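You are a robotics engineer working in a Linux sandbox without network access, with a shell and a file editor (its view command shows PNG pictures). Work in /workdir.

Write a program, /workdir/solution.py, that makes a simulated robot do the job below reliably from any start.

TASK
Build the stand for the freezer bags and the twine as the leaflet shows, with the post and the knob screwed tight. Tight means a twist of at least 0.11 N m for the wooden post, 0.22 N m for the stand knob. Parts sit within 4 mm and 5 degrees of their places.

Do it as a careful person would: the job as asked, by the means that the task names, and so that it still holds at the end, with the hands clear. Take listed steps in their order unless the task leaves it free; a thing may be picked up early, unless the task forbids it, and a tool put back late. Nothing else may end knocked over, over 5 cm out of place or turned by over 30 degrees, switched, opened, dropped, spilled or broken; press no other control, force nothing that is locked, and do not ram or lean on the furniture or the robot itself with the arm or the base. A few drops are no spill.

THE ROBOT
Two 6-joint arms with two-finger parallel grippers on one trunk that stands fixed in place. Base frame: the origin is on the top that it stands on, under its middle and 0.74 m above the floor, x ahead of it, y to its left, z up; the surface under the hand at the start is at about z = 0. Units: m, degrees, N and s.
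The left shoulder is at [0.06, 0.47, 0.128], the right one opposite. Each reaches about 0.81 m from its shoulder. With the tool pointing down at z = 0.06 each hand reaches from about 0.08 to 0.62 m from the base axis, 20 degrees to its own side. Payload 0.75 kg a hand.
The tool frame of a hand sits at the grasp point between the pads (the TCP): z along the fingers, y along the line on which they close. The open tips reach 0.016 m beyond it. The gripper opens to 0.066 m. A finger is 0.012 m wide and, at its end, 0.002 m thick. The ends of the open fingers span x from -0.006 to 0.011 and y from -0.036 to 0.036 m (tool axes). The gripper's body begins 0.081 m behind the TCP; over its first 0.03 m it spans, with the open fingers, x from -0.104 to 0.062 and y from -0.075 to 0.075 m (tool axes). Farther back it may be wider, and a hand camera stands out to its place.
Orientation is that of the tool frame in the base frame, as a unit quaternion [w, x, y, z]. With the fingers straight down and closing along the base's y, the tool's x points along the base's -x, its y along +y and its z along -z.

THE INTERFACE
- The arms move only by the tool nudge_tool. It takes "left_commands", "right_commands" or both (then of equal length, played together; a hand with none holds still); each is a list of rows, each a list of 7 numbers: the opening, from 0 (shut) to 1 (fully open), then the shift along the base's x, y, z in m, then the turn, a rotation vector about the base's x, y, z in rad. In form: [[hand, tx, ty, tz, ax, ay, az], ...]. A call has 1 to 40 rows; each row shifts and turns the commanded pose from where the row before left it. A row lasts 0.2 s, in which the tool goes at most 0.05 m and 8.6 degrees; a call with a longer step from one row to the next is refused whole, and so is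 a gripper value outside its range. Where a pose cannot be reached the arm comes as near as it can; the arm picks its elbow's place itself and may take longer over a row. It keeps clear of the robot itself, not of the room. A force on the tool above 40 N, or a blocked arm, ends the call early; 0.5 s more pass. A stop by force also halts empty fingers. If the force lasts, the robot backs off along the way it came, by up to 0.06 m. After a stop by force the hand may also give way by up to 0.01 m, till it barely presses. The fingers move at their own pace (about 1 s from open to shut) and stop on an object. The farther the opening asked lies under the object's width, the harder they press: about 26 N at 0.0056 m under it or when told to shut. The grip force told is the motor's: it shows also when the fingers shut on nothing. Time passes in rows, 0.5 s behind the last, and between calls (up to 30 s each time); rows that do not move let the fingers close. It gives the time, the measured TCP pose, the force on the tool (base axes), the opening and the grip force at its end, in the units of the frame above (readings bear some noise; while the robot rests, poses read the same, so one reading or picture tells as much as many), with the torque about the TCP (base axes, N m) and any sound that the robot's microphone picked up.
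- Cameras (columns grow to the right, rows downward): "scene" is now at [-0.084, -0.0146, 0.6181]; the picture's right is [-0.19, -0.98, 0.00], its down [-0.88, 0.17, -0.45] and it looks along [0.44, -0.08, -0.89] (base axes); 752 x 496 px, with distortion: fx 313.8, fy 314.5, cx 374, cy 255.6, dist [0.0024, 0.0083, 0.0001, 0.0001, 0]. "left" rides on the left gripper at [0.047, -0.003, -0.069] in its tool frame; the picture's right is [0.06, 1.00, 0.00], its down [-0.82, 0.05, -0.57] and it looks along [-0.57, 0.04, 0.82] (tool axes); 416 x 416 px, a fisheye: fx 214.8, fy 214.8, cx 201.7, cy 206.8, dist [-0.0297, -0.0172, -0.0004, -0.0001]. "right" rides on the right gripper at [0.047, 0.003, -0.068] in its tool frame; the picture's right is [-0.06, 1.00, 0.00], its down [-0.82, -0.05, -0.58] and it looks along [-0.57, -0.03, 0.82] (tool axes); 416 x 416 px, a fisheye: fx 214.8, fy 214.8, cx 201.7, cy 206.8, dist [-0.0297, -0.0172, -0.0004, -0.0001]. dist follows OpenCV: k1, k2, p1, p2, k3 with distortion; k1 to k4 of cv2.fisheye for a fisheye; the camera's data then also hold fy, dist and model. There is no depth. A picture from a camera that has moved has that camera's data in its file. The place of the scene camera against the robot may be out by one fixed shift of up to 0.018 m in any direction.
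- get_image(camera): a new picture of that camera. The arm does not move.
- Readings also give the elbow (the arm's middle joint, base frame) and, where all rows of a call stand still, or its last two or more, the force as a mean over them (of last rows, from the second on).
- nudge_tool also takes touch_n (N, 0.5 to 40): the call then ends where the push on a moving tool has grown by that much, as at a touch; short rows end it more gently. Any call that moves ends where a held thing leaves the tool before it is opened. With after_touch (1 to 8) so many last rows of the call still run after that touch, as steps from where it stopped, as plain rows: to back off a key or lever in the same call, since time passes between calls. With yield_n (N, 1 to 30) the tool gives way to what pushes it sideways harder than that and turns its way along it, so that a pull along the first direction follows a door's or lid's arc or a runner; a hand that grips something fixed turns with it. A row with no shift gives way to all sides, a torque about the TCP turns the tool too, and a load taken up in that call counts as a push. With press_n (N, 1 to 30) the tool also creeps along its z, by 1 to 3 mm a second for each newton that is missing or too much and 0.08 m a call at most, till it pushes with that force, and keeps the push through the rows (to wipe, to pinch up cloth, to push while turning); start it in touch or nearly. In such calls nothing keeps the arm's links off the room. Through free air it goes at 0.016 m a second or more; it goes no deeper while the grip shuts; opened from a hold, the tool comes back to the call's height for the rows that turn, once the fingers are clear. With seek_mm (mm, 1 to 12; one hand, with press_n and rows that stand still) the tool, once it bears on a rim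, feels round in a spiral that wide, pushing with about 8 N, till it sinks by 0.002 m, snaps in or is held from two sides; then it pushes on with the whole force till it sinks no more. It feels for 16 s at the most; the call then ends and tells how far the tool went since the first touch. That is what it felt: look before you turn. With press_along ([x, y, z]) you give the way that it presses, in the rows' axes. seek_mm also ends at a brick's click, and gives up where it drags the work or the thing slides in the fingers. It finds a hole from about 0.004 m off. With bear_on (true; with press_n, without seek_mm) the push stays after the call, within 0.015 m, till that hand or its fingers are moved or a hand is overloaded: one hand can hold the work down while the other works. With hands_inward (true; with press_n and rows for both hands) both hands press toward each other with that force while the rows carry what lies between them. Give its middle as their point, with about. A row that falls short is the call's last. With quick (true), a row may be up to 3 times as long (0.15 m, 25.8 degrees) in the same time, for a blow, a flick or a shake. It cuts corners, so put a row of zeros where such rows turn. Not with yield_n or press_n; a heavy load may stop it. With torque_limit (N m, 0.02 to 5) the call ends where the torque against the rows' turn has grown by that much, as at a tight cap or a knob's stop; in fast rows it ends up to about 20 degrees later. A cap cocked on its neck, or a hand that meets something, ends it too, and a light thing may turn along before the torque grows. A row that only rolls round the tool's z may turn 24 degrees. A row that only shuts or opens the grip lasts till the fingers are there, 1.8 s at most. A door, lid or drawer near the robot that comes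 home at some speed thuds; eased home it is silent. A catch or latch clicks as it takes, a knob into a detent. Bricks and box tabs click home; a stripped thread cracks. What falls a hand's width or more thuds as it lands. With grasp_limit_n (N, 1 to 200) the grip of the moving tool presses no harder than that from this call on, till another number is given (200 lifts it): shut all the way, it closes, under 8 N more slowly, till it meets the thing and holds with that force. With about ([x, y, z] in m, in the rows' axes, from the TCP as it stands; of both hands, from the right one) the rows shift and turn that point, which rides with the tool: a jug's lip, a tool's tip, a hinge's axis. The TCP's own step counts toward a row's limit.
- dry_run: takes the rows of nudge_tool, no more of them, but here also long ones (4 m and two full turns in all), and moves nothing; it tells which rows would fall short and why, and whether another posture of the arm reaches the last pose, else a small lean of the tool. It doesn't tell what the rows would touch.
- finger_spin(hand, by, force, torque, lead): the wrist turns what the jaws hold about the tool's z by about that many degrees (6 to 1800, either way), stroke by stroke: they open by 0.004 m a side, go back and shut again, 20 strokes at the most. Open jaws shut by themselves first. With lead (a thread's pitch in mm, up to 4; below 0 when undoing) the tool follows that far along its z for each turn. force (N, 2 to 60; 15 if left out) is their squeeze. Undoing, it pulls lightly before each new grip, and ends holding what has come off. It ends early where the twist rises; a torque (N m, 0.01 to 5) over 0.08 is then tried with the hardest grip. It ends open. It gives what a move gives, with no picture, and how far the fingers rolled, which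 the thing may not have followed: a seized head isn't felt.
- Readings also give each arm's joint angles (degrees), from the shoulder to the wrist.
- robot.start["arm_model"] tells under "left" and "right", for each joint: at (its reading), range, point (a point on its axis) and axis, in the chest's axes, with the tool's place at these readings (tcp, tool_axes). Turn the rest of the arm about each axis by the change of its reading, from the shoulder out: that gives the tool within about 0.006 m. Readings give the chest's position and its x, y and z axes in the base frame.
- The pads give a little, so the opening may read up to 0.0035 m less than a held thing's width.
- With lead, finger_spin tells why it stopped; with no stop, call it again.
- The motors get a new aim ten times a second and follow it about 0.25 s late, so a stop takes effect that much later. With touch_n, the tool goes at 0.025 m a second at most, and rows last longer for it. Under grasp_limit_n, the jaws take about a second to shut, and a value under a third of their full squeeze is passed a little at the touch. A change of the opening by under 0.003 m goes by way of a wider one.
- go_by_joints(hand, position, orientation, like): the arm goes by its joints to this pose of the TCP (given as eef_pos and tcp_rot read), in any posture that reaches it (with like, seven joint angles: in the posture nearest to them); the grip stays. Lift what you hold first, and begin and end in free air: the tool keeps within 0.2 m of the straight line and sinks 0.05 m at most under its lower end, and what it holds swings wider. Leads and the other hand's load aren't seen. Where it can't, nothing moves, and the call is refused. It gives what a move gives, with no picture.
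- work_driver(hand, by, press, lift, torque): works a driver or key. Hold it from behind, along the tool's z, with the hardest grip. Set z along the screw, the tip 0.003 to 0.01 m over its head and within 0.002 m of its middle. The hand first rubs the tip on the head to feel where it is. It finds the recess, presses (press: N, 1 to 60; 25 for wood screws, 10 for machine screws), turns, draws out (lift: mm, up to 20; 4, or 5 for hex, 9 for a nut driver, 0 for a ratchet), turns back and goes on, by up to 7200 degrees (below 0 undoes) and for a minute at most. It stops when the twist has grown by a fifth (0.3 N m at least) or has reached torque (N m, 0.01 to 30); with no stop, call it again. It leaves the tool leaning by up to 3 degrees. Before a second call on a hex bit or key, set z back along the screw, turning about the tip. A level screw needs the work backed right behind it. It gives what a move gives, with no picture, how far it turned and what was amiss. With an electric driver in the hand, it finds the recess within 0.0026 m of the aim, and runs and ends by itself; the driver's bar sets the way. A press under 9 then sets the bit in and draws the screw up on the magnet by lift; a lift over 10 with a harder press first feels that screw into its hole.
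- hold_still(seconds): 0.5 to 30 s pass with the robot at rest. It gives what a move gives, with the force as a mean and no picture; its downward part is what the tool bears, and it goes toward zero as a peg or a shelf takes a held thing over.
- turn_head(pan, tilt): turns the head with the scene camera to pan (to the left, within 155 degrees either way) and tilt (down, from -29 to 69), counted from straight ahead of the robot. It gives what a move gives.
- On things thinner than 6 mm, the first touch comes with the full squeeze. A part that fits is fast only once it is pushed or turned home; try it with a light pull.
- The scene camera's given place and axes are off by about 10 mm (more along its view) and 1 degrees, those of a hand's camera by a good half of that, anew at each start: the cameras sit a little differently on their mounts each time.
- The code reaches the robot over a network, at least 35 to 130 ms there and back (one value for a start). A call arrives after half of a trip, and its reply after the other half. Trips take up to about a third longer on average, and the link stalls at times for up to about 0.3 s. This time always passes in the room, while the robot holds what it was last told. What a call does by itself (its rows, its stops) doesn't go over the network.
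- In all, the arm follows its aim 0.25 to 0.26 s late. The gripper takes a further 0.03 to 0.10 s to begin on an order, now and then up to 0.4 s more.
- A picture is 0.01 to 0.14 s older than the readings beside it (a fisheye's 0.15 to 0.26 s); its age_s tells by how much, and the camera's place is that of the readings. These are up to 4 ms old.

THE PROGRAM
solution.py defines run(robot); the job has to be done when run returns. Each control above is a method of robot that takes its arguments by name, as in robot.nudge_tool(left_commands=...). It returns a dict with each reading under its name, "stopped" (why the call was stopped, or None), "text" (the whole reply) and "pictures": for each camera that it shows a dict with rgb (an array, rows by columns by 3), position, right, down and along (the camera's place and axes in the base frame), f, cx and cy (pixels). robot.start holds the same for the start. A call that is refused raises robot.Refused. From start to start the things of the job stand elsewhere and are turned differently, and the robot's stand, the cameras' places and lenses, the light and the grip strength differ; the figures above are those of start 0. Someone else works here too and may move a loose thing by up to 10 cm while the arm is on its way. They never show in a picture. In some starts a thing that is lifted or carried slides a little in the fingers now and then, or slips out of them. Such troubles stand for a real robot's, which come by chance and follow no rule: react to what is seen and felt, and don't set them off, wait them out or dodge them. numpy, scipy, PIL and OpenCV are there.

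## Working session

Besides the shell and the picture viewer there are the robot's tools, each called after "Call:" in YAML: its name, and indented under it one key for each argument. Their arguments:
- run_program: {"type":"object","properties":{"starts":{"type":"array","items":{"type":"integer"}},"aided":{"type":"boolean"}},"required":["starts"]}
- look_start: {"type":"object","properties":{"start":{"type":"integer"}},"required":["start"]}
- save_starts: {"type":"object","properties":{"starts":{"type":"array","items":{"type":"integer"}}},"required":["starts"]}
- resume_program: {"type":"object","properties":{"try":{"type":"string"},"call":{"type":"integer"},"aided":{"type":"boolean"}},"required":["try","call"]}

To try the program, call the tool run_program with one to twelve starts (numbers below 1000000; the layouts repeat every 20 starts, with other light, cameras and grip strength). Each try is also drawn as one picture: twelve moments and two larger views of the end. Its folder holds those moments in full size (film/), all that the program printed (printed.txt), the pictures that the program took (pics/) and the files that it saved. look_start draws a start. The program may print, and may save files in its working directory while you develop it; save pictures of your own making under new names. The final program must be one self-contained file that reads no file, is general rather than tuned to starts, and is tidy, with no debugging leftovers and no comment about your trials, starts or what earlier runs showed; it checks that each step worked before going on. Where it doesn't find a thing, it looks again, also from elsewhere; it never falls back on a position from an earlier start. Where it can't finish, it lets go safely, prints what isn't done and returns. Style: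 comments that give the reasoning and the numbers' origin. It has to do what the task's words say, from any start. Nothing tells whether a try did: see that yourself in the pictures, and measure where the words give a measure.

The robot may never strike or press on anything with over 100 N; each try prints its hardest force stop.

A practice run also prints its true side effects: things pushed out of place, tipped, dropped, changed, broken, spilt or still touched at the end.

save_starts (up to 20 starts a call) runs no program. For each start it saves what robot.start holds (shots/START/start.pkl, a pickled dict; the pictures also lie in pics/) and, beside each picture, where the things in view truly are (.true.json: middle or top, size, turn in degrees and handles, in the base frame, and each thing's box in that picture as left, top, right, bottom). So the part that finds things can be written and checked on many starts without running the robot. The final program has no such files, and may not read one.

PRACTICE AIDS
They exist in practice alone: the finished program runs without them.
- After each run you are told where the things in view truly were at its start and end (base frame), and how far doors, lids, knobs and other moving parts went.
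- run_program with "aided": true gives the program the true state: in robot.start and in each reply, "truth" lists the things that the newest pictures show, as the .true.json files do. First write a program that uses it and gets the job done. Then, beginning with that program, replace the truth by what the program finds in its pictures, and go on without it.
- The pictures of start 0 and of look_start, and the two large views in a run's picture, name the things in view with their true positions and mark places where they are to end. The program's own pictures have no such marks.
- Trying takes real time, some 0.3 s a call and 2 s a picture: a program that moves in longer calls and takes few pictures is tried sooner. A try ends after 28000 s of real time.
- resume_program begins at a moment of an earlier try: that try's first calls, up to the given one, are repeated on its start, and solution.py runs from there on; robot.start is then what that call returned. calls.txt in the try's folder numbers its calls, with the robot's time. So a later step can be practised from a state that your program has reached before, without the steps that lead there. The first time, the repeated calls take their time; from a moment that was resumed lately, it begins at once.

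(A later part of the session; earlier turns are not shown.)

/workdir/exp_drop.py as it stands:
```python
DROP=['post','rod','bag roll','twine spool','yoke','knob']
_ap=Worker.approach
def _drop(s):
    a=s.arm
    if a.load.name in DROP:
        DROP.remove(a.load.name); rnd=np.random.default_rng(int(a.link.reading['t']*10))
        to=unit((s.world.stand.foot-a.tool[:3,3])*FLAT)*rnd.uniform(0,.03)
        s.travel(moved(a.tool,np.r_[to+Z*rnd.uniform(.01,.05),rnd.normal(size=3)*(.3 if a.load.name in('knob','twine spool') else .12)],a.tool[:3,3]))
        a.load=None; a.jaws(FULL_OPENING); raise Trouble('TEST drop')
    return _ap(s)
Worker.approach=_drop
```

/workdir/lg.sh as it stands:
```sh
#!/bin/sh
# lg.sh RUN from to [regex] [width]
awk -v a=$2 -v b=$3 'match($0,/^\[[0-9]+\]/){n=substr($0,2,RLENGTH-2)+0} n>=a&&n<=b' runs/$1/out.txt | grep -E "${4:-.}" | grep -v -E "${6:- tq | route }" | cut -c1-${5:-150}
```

Call:
run_program:
  starts: [40,59,67,68]
  aided: true

```text
start 40: the program ran to its end; ended at 1643 s after 1359 calls; force stops 0; side effects: none; picture: runs/038_start40/film.png
truly, at the start (base frame, m): marble base middle [0.208, -0.012, 0.02], turned -177.0 degrees; pointed rod middle [0.341, 0.272, 0.093], turned -80.0 degrees; pointed rod middle [0.351, 0.219, 0.093], turned -80.0 degrees; freezer bag roll middle [0.209, -0.163, 0.065], turned -21.0 degrees; twine spool middle [0.383, -0.13, 0.05], turned -17.0 degrees; wooden yoke middle [0.273, -0.363, 0.021], turned -96.0 degrees; wooden post middle [0.362, 0.16, 0.085], turned 100.0 degrees; stand knob middle [0.438, -0.03, 0.012], turned 102.0 degrees; post tray middle [0.312, 0.208, 0.017], turned -80.0 degrees; bag stand leaflet middle [0.591, -0.084, 0.133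], turned -91.0 degrees; refill tray middle [0.322, -0.368, 0.01], turned -96.0 degrees
truly, at the end (base frame, m): marble base middle [0.208, -0.012, 0.02], turned -177.0 degrees; pointed rod middle [0.272, -0.009, 0.095], turned -139.0 degrees; pointed rod middle [0.144, -0.015, 0.095], turned 137.0 degrees; freezer bag roll middle [0.142, -0.015, 0.091], turned -27.0 degrees; twine spool middle [0.273, -0.01, 0.076], turned 101.0 degrees; wooden yoke middle [0.209, -0.012, 0.171], turned 2.0 degrees; wooden post middle [0.208, -0.012, 0.107], turned -18.0 degrees; stand knob middle [0.208, -0.012, 0.188], turned 80.0 degrees; refill tray middle [0.322, -0.368, 0.01], turned -96.0 degrees; post tray middle [0.312, 0.208, 0.017], turned -80.0 degrees
truly, parts that move: door lever turns from 0 (shut) to 40 (open) degrees: -0 at the start, -0 to -0 on the way, -0 at the end
[80] Trying again, since TEST drop
[129] Trying again, since the robot refused go_by_joints: it found no way there; nothing moved
[425] Trying again, since TEST drop
[642] Trying again, since the right arm stopped: stopped in row 2 (right hand): the held thing left the tool; the commanded pose is now the measured one
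[764] Trying again, since TEST drop
[896] Trying again, since TEST drop
[1005] Trying again, since TEST drop
[1027] Trying again, since the knob is not where it was
[1090] Trying again, since the knob has to be gripped another way
[1359] The stand is built.

start 59: the program ran to its end; ended at 334 s after 201 calls; force stops 0; side effects: none; picture: runs/038_start59/film.png
truly, at the start (base frame, m): marble base middle [0.218, -0.001, 0.02], turned -159.0 degrees; pointed rod middle [0.302, 0.285, 0.093], turned -77.0 degrees; pointed rod middle [0.314, 0.232, 0.093], turned -77.0 degrees; freezer bag roll middle [0.276, -0.155, 0.065], turned 59.0 degrees; twine spool middle [0.127, -0.189, 0.05], turned -3.0 degrees; wooden yoke middle [0.211, -0.307, 0.021], turned -93.0 degrees; wooden post middle [0.328, 0.174, 0.085], turned 103.0 degrees; stand knob middle [0.284, 0.394, 0.012], turned 89.0 degrees; bag stand leaflet middle [0.505, -0.02, 0.133], turned -91.0 degrees; post tray middle [0.276, 0.219, 0.017], turned -77.0 degrees; refill tray middle [0.261, -0.31, 0.01], turned -93.0 degrees
truly, at the end (base frame, m): marble base middle [0.218, -0.001, 0.02], turned -159.0 degrees; pointed rod middle [0.302, 0.285, 0.093], turned -77.0 degrees; pointed rod middle [0.314, 0.232, 0.093], turned -77.0 degrees; freezer bag roll middle [0.276, -0.155, 0.065], turned 59.0 degrees; twine spool middle [0.127, -0.189, 0.05], turned -3.0 degrees; wooden yoke middle [0.211, -0.307, 0.021], turned -93.0 degrees; wooden post middle [0.32, 0.078, 0.018], turned 43.0 degrees; stand knob middle [0.284, 0.394, 0.012], turned 89.0 degrees; refill tray middle [0.261, -0.31, 0.01], turned -93.0 degrees; post tray middle [0.276, 0.219, 0.017], turned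 -77.0 degrees; blue dish cloth middle [0.19, -0.748, 0.019], its own corners [[0.285, -0.809, 0.004], [0.238, -0.717, 0.002], [0.153, -0.657, 0.001], [0.148, -0.858, 0.002]], 26% lying open
[80] Trying again, since TEST drop
[96] Trying again, since no hand can get hold of the post
[113] Trying again, since no hand can get hold of the post
[130] Trying again, since no hand can get hold of the post
[147] Trying again, since no hand can get hold of the post
[164] Trying again, since no hand can get hold of the post
[181] Trying again, since no hand can get hold of the post
[198] Given up, since no hand can get hold of the post
[201] Not fitted: post, rod, rod, bag roll, twine spool, yoke, knob

start 67: the program ran to its end; ended at 1866 s after 1405 calls; force stops 0; side effects: none; picture: runs/038_start67/film.png
truly, at the start (base frame, m): marble base middle [0.277, 0.049, 0.02], turned -174.0 degrees; pointed rod middle [0.295, 0.313, 0.093], turned -90.0 degrees; pointed rod middle [0.295, 0.259, 0.093], turned -90.0 degrees; freezer bag roll middle [0.234, -0.074, 0.065], turned 22.0 degrees; twine spool middle [0.392, -0.375, 0.05], turned 43.0 degrees; wooden yoke middle [0.198, -0.273, 0.021], turned -91.0 degrees; wooden post middle [0.295, 0.199, 0.085], turned 90.0 degrees; stand knob middle [0.389, 0.364, 0.012], turned -20.0 degrees; bag stand leaflet middle [0.531, -0.101, 0.133], turned -89.0 degrees; post tray middle [0.255, 0.255, 0.017], turned -90.0 degrees; refill tray middle [0.248, -0.273, 0.01], turned -91.0 degrees
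truly, at the end (base frame, m): marble base middle [0.277, 0.049, 0.02], turned -174.0 degrees; pointed rod middle [0.341, 0.056, 0.095], turned -99.0 degrees; pointed rod middle [0.213, 0.042, 0.095], turned -119.0 degrees; freezer bag roll middle [0.34, 0.056, 0.091], turned 105.0 degrees; twine spool middle [0.214, 0.043, 0.076], turned -154.0 degrees; wooden yoke middle [0.278, 0.049, 0.171], turned 6.0 degrees; wooden post middle [0.277, 0.049, 0.107], turned 78.0 degrees; stand knob middle [0.277, 0.049, 0.188], turned -63.0 degrees; post tray middle [0.255, 0.255, 0.017], turned -90.0 degrees; refill tray middle [0.248, -0.274, 0.01], turned -90.0 degrees; blue dish cloth middle [0.19, -0.748, 0.019], its own corners [[0.285, -0.809, 0.004], [0.238, -0.716, 0.002], [0.153, -0.657, 0.001], [0.149, -0.858, 0.002]], 26% lying open; bag stand leaflet middle [0.531, -0.101, 0.133], turned -89.0 degrees
truly, parts that move: door lever turns from 0 (shut) to 40 (open) degrees: -0 at the start, -0 to -0 on the way, -0 at the end
[80] Trying again, since TEST drop
[349] Trying again, since TEST drop
[392] Trying again, since the left arm stopped: stopped in row 2 (left hand): the held thing left the tool; the commanded pose is now the measured one
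[456] Trying again, since the rod has to be gripped another way
[472] Trying again, since no hand can get hold of the rod
[487] Trying again, since no hand can get hold of the rod
[502] Trying again, since no hand can get hold of the rod
[517] Trying again, since no hand can get hold of the rod
[732] Trying again, since TEST drop
[783] Trying again, since the left arm stopped: left hand out of reach, approached as far as the arm can
[926] Trying again, since TEST drop
[1047] Trying again, since TEST drop
[1148] Trying again, since TEST drop
[1405] The stand is built.

start 68: the program ran to its end; ended at 2188 s after 1957 calls; force stops 0; side effects: none; picture: runs/038_start68/film.png
truly, at the start (base frame, m): marble base middle [0.201, 0.042, 0.02], turned -60.0 degrees; pointed rod middle [0.345, 0.363, 0.093], turned -90.0 degrees; pointed rod middle [0.345, 0.309, 0.093], turned -90.0 degrees; freezer bag roll middle [0.355, -0.382, 0.065], turned -29.0 degrees; twine spool middle [0.419, -0.066, 0.05], turned -98.0 degrees; wooden yoke middle [0.273, -0.235, 0.021], turned -86.0 degrees; wooden post middle [0.345, 0.249, 0.085], turned 90.0 degrees; stand knob middle [0.442, 0.276, 0.012], turned -13.0 degrees; refill tray middle [0.323, -0.231, 0.01], turned -86.0 degrees; bag stand leaflet middle [0.594, -0.007, 0.133], turned -91.0 degrees; post tray middle [0.305, 0.305, 0.017], turned -90.0 degrees
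truly, at the end (base frame, m): marble base middle [0.201, 0.042, 0.02], turned -60.0 degrees; pointed rod middle [0.169, 0.098, 0.095], turned -150.0 degrees; pointed rod middle [0.231, -0.007, 0.094], turned 42.0 degrees; freezer bag roll middle [0.389, -0.478, 0.065], turned 150.0 degrees; twine spool middle [0.419, -0.066, 0.05], turned -98.0 degrees; wooden yoke middle [0.273, -0.235, 0.021], turned -86.0 degrees; wooden post middle [0.201, 0.042, 0.107], turned 178.0 degrees; stand knob middle [0.442, 0.276, 0.012], turned -13.0 degrees; post tray middle [0.305, 0.305, 0.017], turned -90.0 degrees; refill tray middle [0.323, -0.231, 0.01], turned -86.0 degrees; blue dish cloth middle [0.24, -0.698, 0.019], its own corners [[0.335, -0.759, 0.004], [0.288, -0.667, 0.002], [0.203, -0.607, 0.001], [0.198, -0.808, 0.002]], 26% lying open
[82] Trying again, since TEST drop
[355] Trying again, since TEST drop
[386] Trying again, since the fingers met something at the rod
[423] Trying again, since the rod is not where it was
[745] Trying again, since TEST drop
[920] Trying again, since the bag roll does not go down
[1121] Trying again, since the bag roll does not go down
[1244] Trying again, since the bag roll does not go down
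[1452] Trying again, since the bag roll does not go down
[1589] Trying again, since the bag roll does not go down
[1793] Trying again, since the bag roll does not go down
[1937] Given up, since the bag roll does not go down
[1957] Not fitted: bag roll, twine spool, yoke, knob
```

```bash
cd /workdir; for s in 40 59 67 68; do echo == $s; ./lg.sh 038_start$s 0 1200 "examine|FAILED|Trying|plan" 150 "xx" | grep -v -E "TEST" | awk '!/ plan/||p{print} {p=/examine/}' | head -22; done
```

```text
== 40
[96]  examine post axis [-0.98 -0.18  0.06] 87 err(0.4 3.6 -1.3) tilt86 z-0.001 was err(16.2 5.2 -0.0) tilt86 z-0.001
[96]  plan seating 12.7 left grasp (-0.0 0.0 81.0) lean 45
Trying again, since the robot refused go_by_joints: it found no way there; nothing moved
[171]  examine post axis [-0.    0.01  1.  ] 0 err(-2.5 4.2 -0.6) tilt0 z0.0 was err(8.5 2.1 0.0) tilt0 z0.0
[171]  plan seating 9.9 left grasp (-0.0 -0.0 122.0) lean 17
[440]  examine rod axis [-0.38  0.92  0.06] 86 err(-2.2 4.2 1.9) tilt86 z0.003 was err(1.5 1.6 0.0) tilt86 z0.003
[440]  plan seating 15.2 left grasp (0.0 0.0 115.1) lean 45
Trying again, since the right arm stopped: stopped in row 2 (right hand): the held thing left the tool; the commanded pose is now the measured one
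[659]  examine bag roll axis [-0.01 -0.01  1.  ] 1 err(-0.0 2.5 0.7) tilt0 z0.0 was err(-21.2 15.6 0.0) tilt0 z0.0
[659]  plan seating 11.0 right grasp (-0.0 0.0 100.0) lean 17
[780]  examine twine spool axis [-0.01 -0.01  1.  ] 1 err(1.6 5.2 1.0) tilt0 z0.0 was err(-1.6 4.2 0.0) tilt0 z0.0
[780]  plan seating 11.9 right grasp (0.0 0.0 82.0) lean 32
[911]  examine yoke axis [-0.03 -0.    1.  ] 2 err(3.0 3.1 -0.4) tilt0 z0.016 was err(-0.4 5.0 0.0) tilt0 z0.016
[911]  plan seating 11.7 right grasp (-3.5 0.0 16.5) lean -17
[1022]  examine knob axis [ 0.07 -0.03 -1.  ] 176 err(-0.3 3.9 0.2) tilt180 z0.0 was err(0.5 4.0 0.0) tilt180 z0.0
[1022]  plan seating inf left grasp (0.0 -0.0 12.0) lean -180
Trying again, since the knob is not where it was
[1043]  examine knob axis [ 0.05  0.04 -1.  ] 177 err(-0.8 3.6 1.3) tilt180 z0.0 was err(1.4 3.6 0.0) tilt180 z0.0
[1043]  plan seating inf left grasp (-0.0 0.0 12.0) lean -180
Trying again, since the knob has to be gripped another way
[1106]  examine knob axis [-0.52  0.85  0.03] 88 err(-0.9 2.3 0.1) tilt88 z-0.007 was err(-2.5 1.8 -1.6) tilt88 z-0.007
[1106]  plan seating 11.5 left grasp (0.0 0.0 12.0) lean -30
== 59
[96]  examine post axis [ 0.54 -0.83 -0.1 ] 96 err(-2.9 0.6 -3.3) tilt96 z-0.007 was err(-5.4 0.3 4.0) tilt96 z-0.007
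[96]  plan seating inf left grasp (0.0 -0.0 81.0) lean -180
Trying again, since no hand can get hold of the post
[113]  examine post axis [ 0.54 -0.83 -0.11] 96 err(-2.1 0.4 -3.6) tilt96 z-0.007 was err(-4.3 -2.0 4.0) tilt96 z-0.007
[113]  plan seating inf left grasp (0.0 0.0 81.0) lean -180
Trying again, since no hand can get hold of the post
[130]  examine post axis [ 0.54 -0.83 -0.13] 97 err(-1.5 -0.5 -2.5) tilt96 z-0.007 was err(-12.0 12.3 4.0) tilt96 z-0.007
[130]  plan seating inf left grasp (-0.0 0.0 81.0) lean -180
Trying again, since no hand can get hold of the post
[147]  examine post axis [ 0.55 -0.83 -0.12] 97 err(-2.0 1.5 -3.4) tilt96 z-0.007 was err(-22.3 8.4 20.0) tilt96 z-0.007
[147]  plan seating inf left grasp (0.0 0.0 81.0) lean -180
Trying again, since no hand can get hold of the post
[164]  examine post axis [ 0.55 -0.83 -0.12] 97 err(-1.6 -0.8 -1.6) tilt96 z-0.007 was err(-22.2 8.3 20.0) tilt96 z-0.007
[164]  plan seating inf left grasp (0.0 0.0 81.0) lean -180
Trying again, since no hand can get hold of the post
[181]  examine post axis [ 0.54 -0.83 -0.12] 97 err(-2.4 0.1 -3.6) tilt96 z-0.007 was err(-11.7 12.3 4.0) tilt96 z-0.007
[181]  plan seating inf left grasp (0.0 0.0 81.0) lean -180
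Trying again, since no hand can get hold of the post
[198]  examine post axis [ 0.54 -0.83 -0.12] 97 err(-2.1 0.5 -3.2) tilt96 z-0.007 was err(-11.7 12.4 4.0) tilt96 z-0.007
[198]  plan seating inf left grasp (-0.0 0.0 81.0) lean -180
== 67
[95]  examine post axis [0. 0. 1.] 0 err(-1.6 2.4 -0.7) tilt0 z0.034 was err(0.6 -2.8 0.0) tilt0 z0.034
[95]  plan seating 9.5 left grasp (0.0 0.0 122.0) lean 0
[364]  examine rod axis [-0.09 -0.99 -0.09] 95 err(0.6 21.5 4.3) tilt95 z0.024 was err(1.5 2.3 1.0) tilt95 z0.024
[364]  plan seating inf left grasp (0.0 -0.0 88.5) lean -180
Trying again, since the left arm stopped: stopped in row 2 (left hand): the held thing left the tool; the commanded pose is now the measured one
[410]  examine rod axis [ 0.01 -1.   -0.09] 95 err(-0.3 2.9 -0.2) tilt95 z0.023 was err(2.3 8.0 1.0) tilt95 z0.023
[410]  plan seating inf left grasp (-0.0 0.0 88.5) lean -180
Trying again, since the rod has to be gripped another way
[472]  examine rod axis [ 1.    0.01 -0.02] 91 err(2.4 3.4 -4.9) tilt90 z-0.002 was err(-11.4 -15.3 10.0) tilt90 z-0.002
[472]  plan seating inf left grasp (0.0 0.0 88.5) lean -180
Trying again, since no hand can get hold of the rod
[487]  examine rod axis [1.   0.01 0.  ] 90 err(9.1 1.8 -12.4) tilt90 z-0.002 was err(-11.1 -15.2 10.0) tilt90 z-0.002
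[487]  plan seating inf left grasp (-0.0 0.0 88.5) lean -180
Trying again, since no hand can get hold of the rod
[502]  examine rod axis [ 0.97 -0.02  0.26] 75 err(-17.3 4.1 -17.4) tilt90 z-0.002 was err(-11.0 -15.0 10.0) tilt90 z-0.002
[502]  plan seating inf left grasp (-0.0 -0.0 88.5) lean -180
Trying again, since no hand can get hold of the rod
[517]  examine rod axis [-1. -0. -0.] 90 err(-2.9 3.3 -7.3) tilt90 z-0.002 was err(-11.2 -14.9 10.0) tilt90 z-0.002
[517]  plan seating inf left grasp (0.0 0.0 88.5) lean -180
Trying again, since no hand can get hold of the rod
[532]  examine rod axis [1.   0.   0.01] 89 err(-1.3 3.5 0.5) tilt90 z-0.002 was err(-11.0 -14.8 10.0) tilt90 z-0.002
[532]  plan seating 19.5 left grasp (7.1 -0.0 95.6) lean 45
== 68
[99]  examine post axis [-0.01 -1.   -0.09] 95 err(5.7 3.0 -2.3) tilt95 z-0.002 was err(6.5 19.6 5.0) tilt95 z-0.002
[99]  plan seating 17.0 left grasp (0.0 0.0 81.0) lean 60
[371]  examine rod axis [-0.28  0.95  0.09] 85 err(5.1 1.8 -3.1) tilt86 z0.002 was err(-1.7 -3.9 0.0) tilt86 z0.002
[371]  plan seating 17.9 left grasp (-3.4 -0.9 118.6) lean 45
Trying again, since the fingers met something at the rod
[410]  examine rod axis [ 0.26 -0.96 -0.06] 93 err(6.3 -7.5 -2.5) tilt86 z0.002 was err(-1.5 -2.4 -1.2) tilt86 z0.002
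[410]  plan seating inf left grasp (0.0 0.0 88.5) lean -180
Trying again, since the rod is not where it was
[447]  examine rod axis [ 0.26 -0.96 -0.06] 93 err(3.0 -4.7 1.2) tilt86 z0.002 was err(-2.3 -3.4 0.0) tilt86 z0.002
[447]  plan seating 21.3 left grasp (8.4 2.2 93.5) lean 60
[760]  examine bag roll axis [-0.82 -0.57  0.02] 89 err(2.9 2.2 -0.5) tilt90 z-0.006 was err(0.9 11.2 9.5) tilt90 z-0.006
[760]  plan seating 14.4 right grasp (0.0 -0.0 65.0) lean 60
Trying again, since the bag roll does not go down
[962]  examine bag roll axis [-0. -0. -1.] 180 err(4.6 0.2 -0.3) tilt180 z0.0 was err(5.1 7.3 1.1) tilt180 z0.0
[962]  plan seating 10.9 right grasp (0.0 0.0 100.0) lean 17
Trying again, since the bag roll does not go down
```

```bash
cd /workdir; wc -l src/*; cat build.sh; cat exp.py
```

```text
   133 src/10_geometry.py
   264 src/20_camera.py
   206 src/30_shapes.py
    66 src/35_hand.py
   275 src/40_find.py
   272 src/50_robot.py
   155 src/60_plan.py
   446 src/70_skills.py
   199 src/80_job.py
  2016 total
#!/bin/sh
cd /workdir; cat src/*.py > k.py
if [ "$1" = dev ]; then shift; cat k.py dev.py "$@" > solution.py; else cp k.py solution.py; fi
python3 -c "import ast;ast.parse(open('solution.py').read())"
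DROP=['post','rod','bag roll','twine spool','yoke','knob']
_ap=Worker.approach
def _drop(s):
    a=s.arm
    if a.load.name in DROP:
        DROP.remove(a.load.name); rnd=np.random.default_rng(int(a.link.reading['t']*10))
        to=unit((s.world.stand.foot-a.tool[:3,3])*FLAT)*rnd.uniform(0,.03)
        s.travel(moved(a.tool,np.r_[to+Z*rnd.uniform(.01,.05),rnd.normal(size=3)*(.3 if a.load.name in('knob','twine spool') else .12)],a.tool[:3,3]))
        a.load=None; a.jaws(FULL_OPENING); raise Trouble('TEST drop')
    return _ap(s)
Worker.approach=_drop
```

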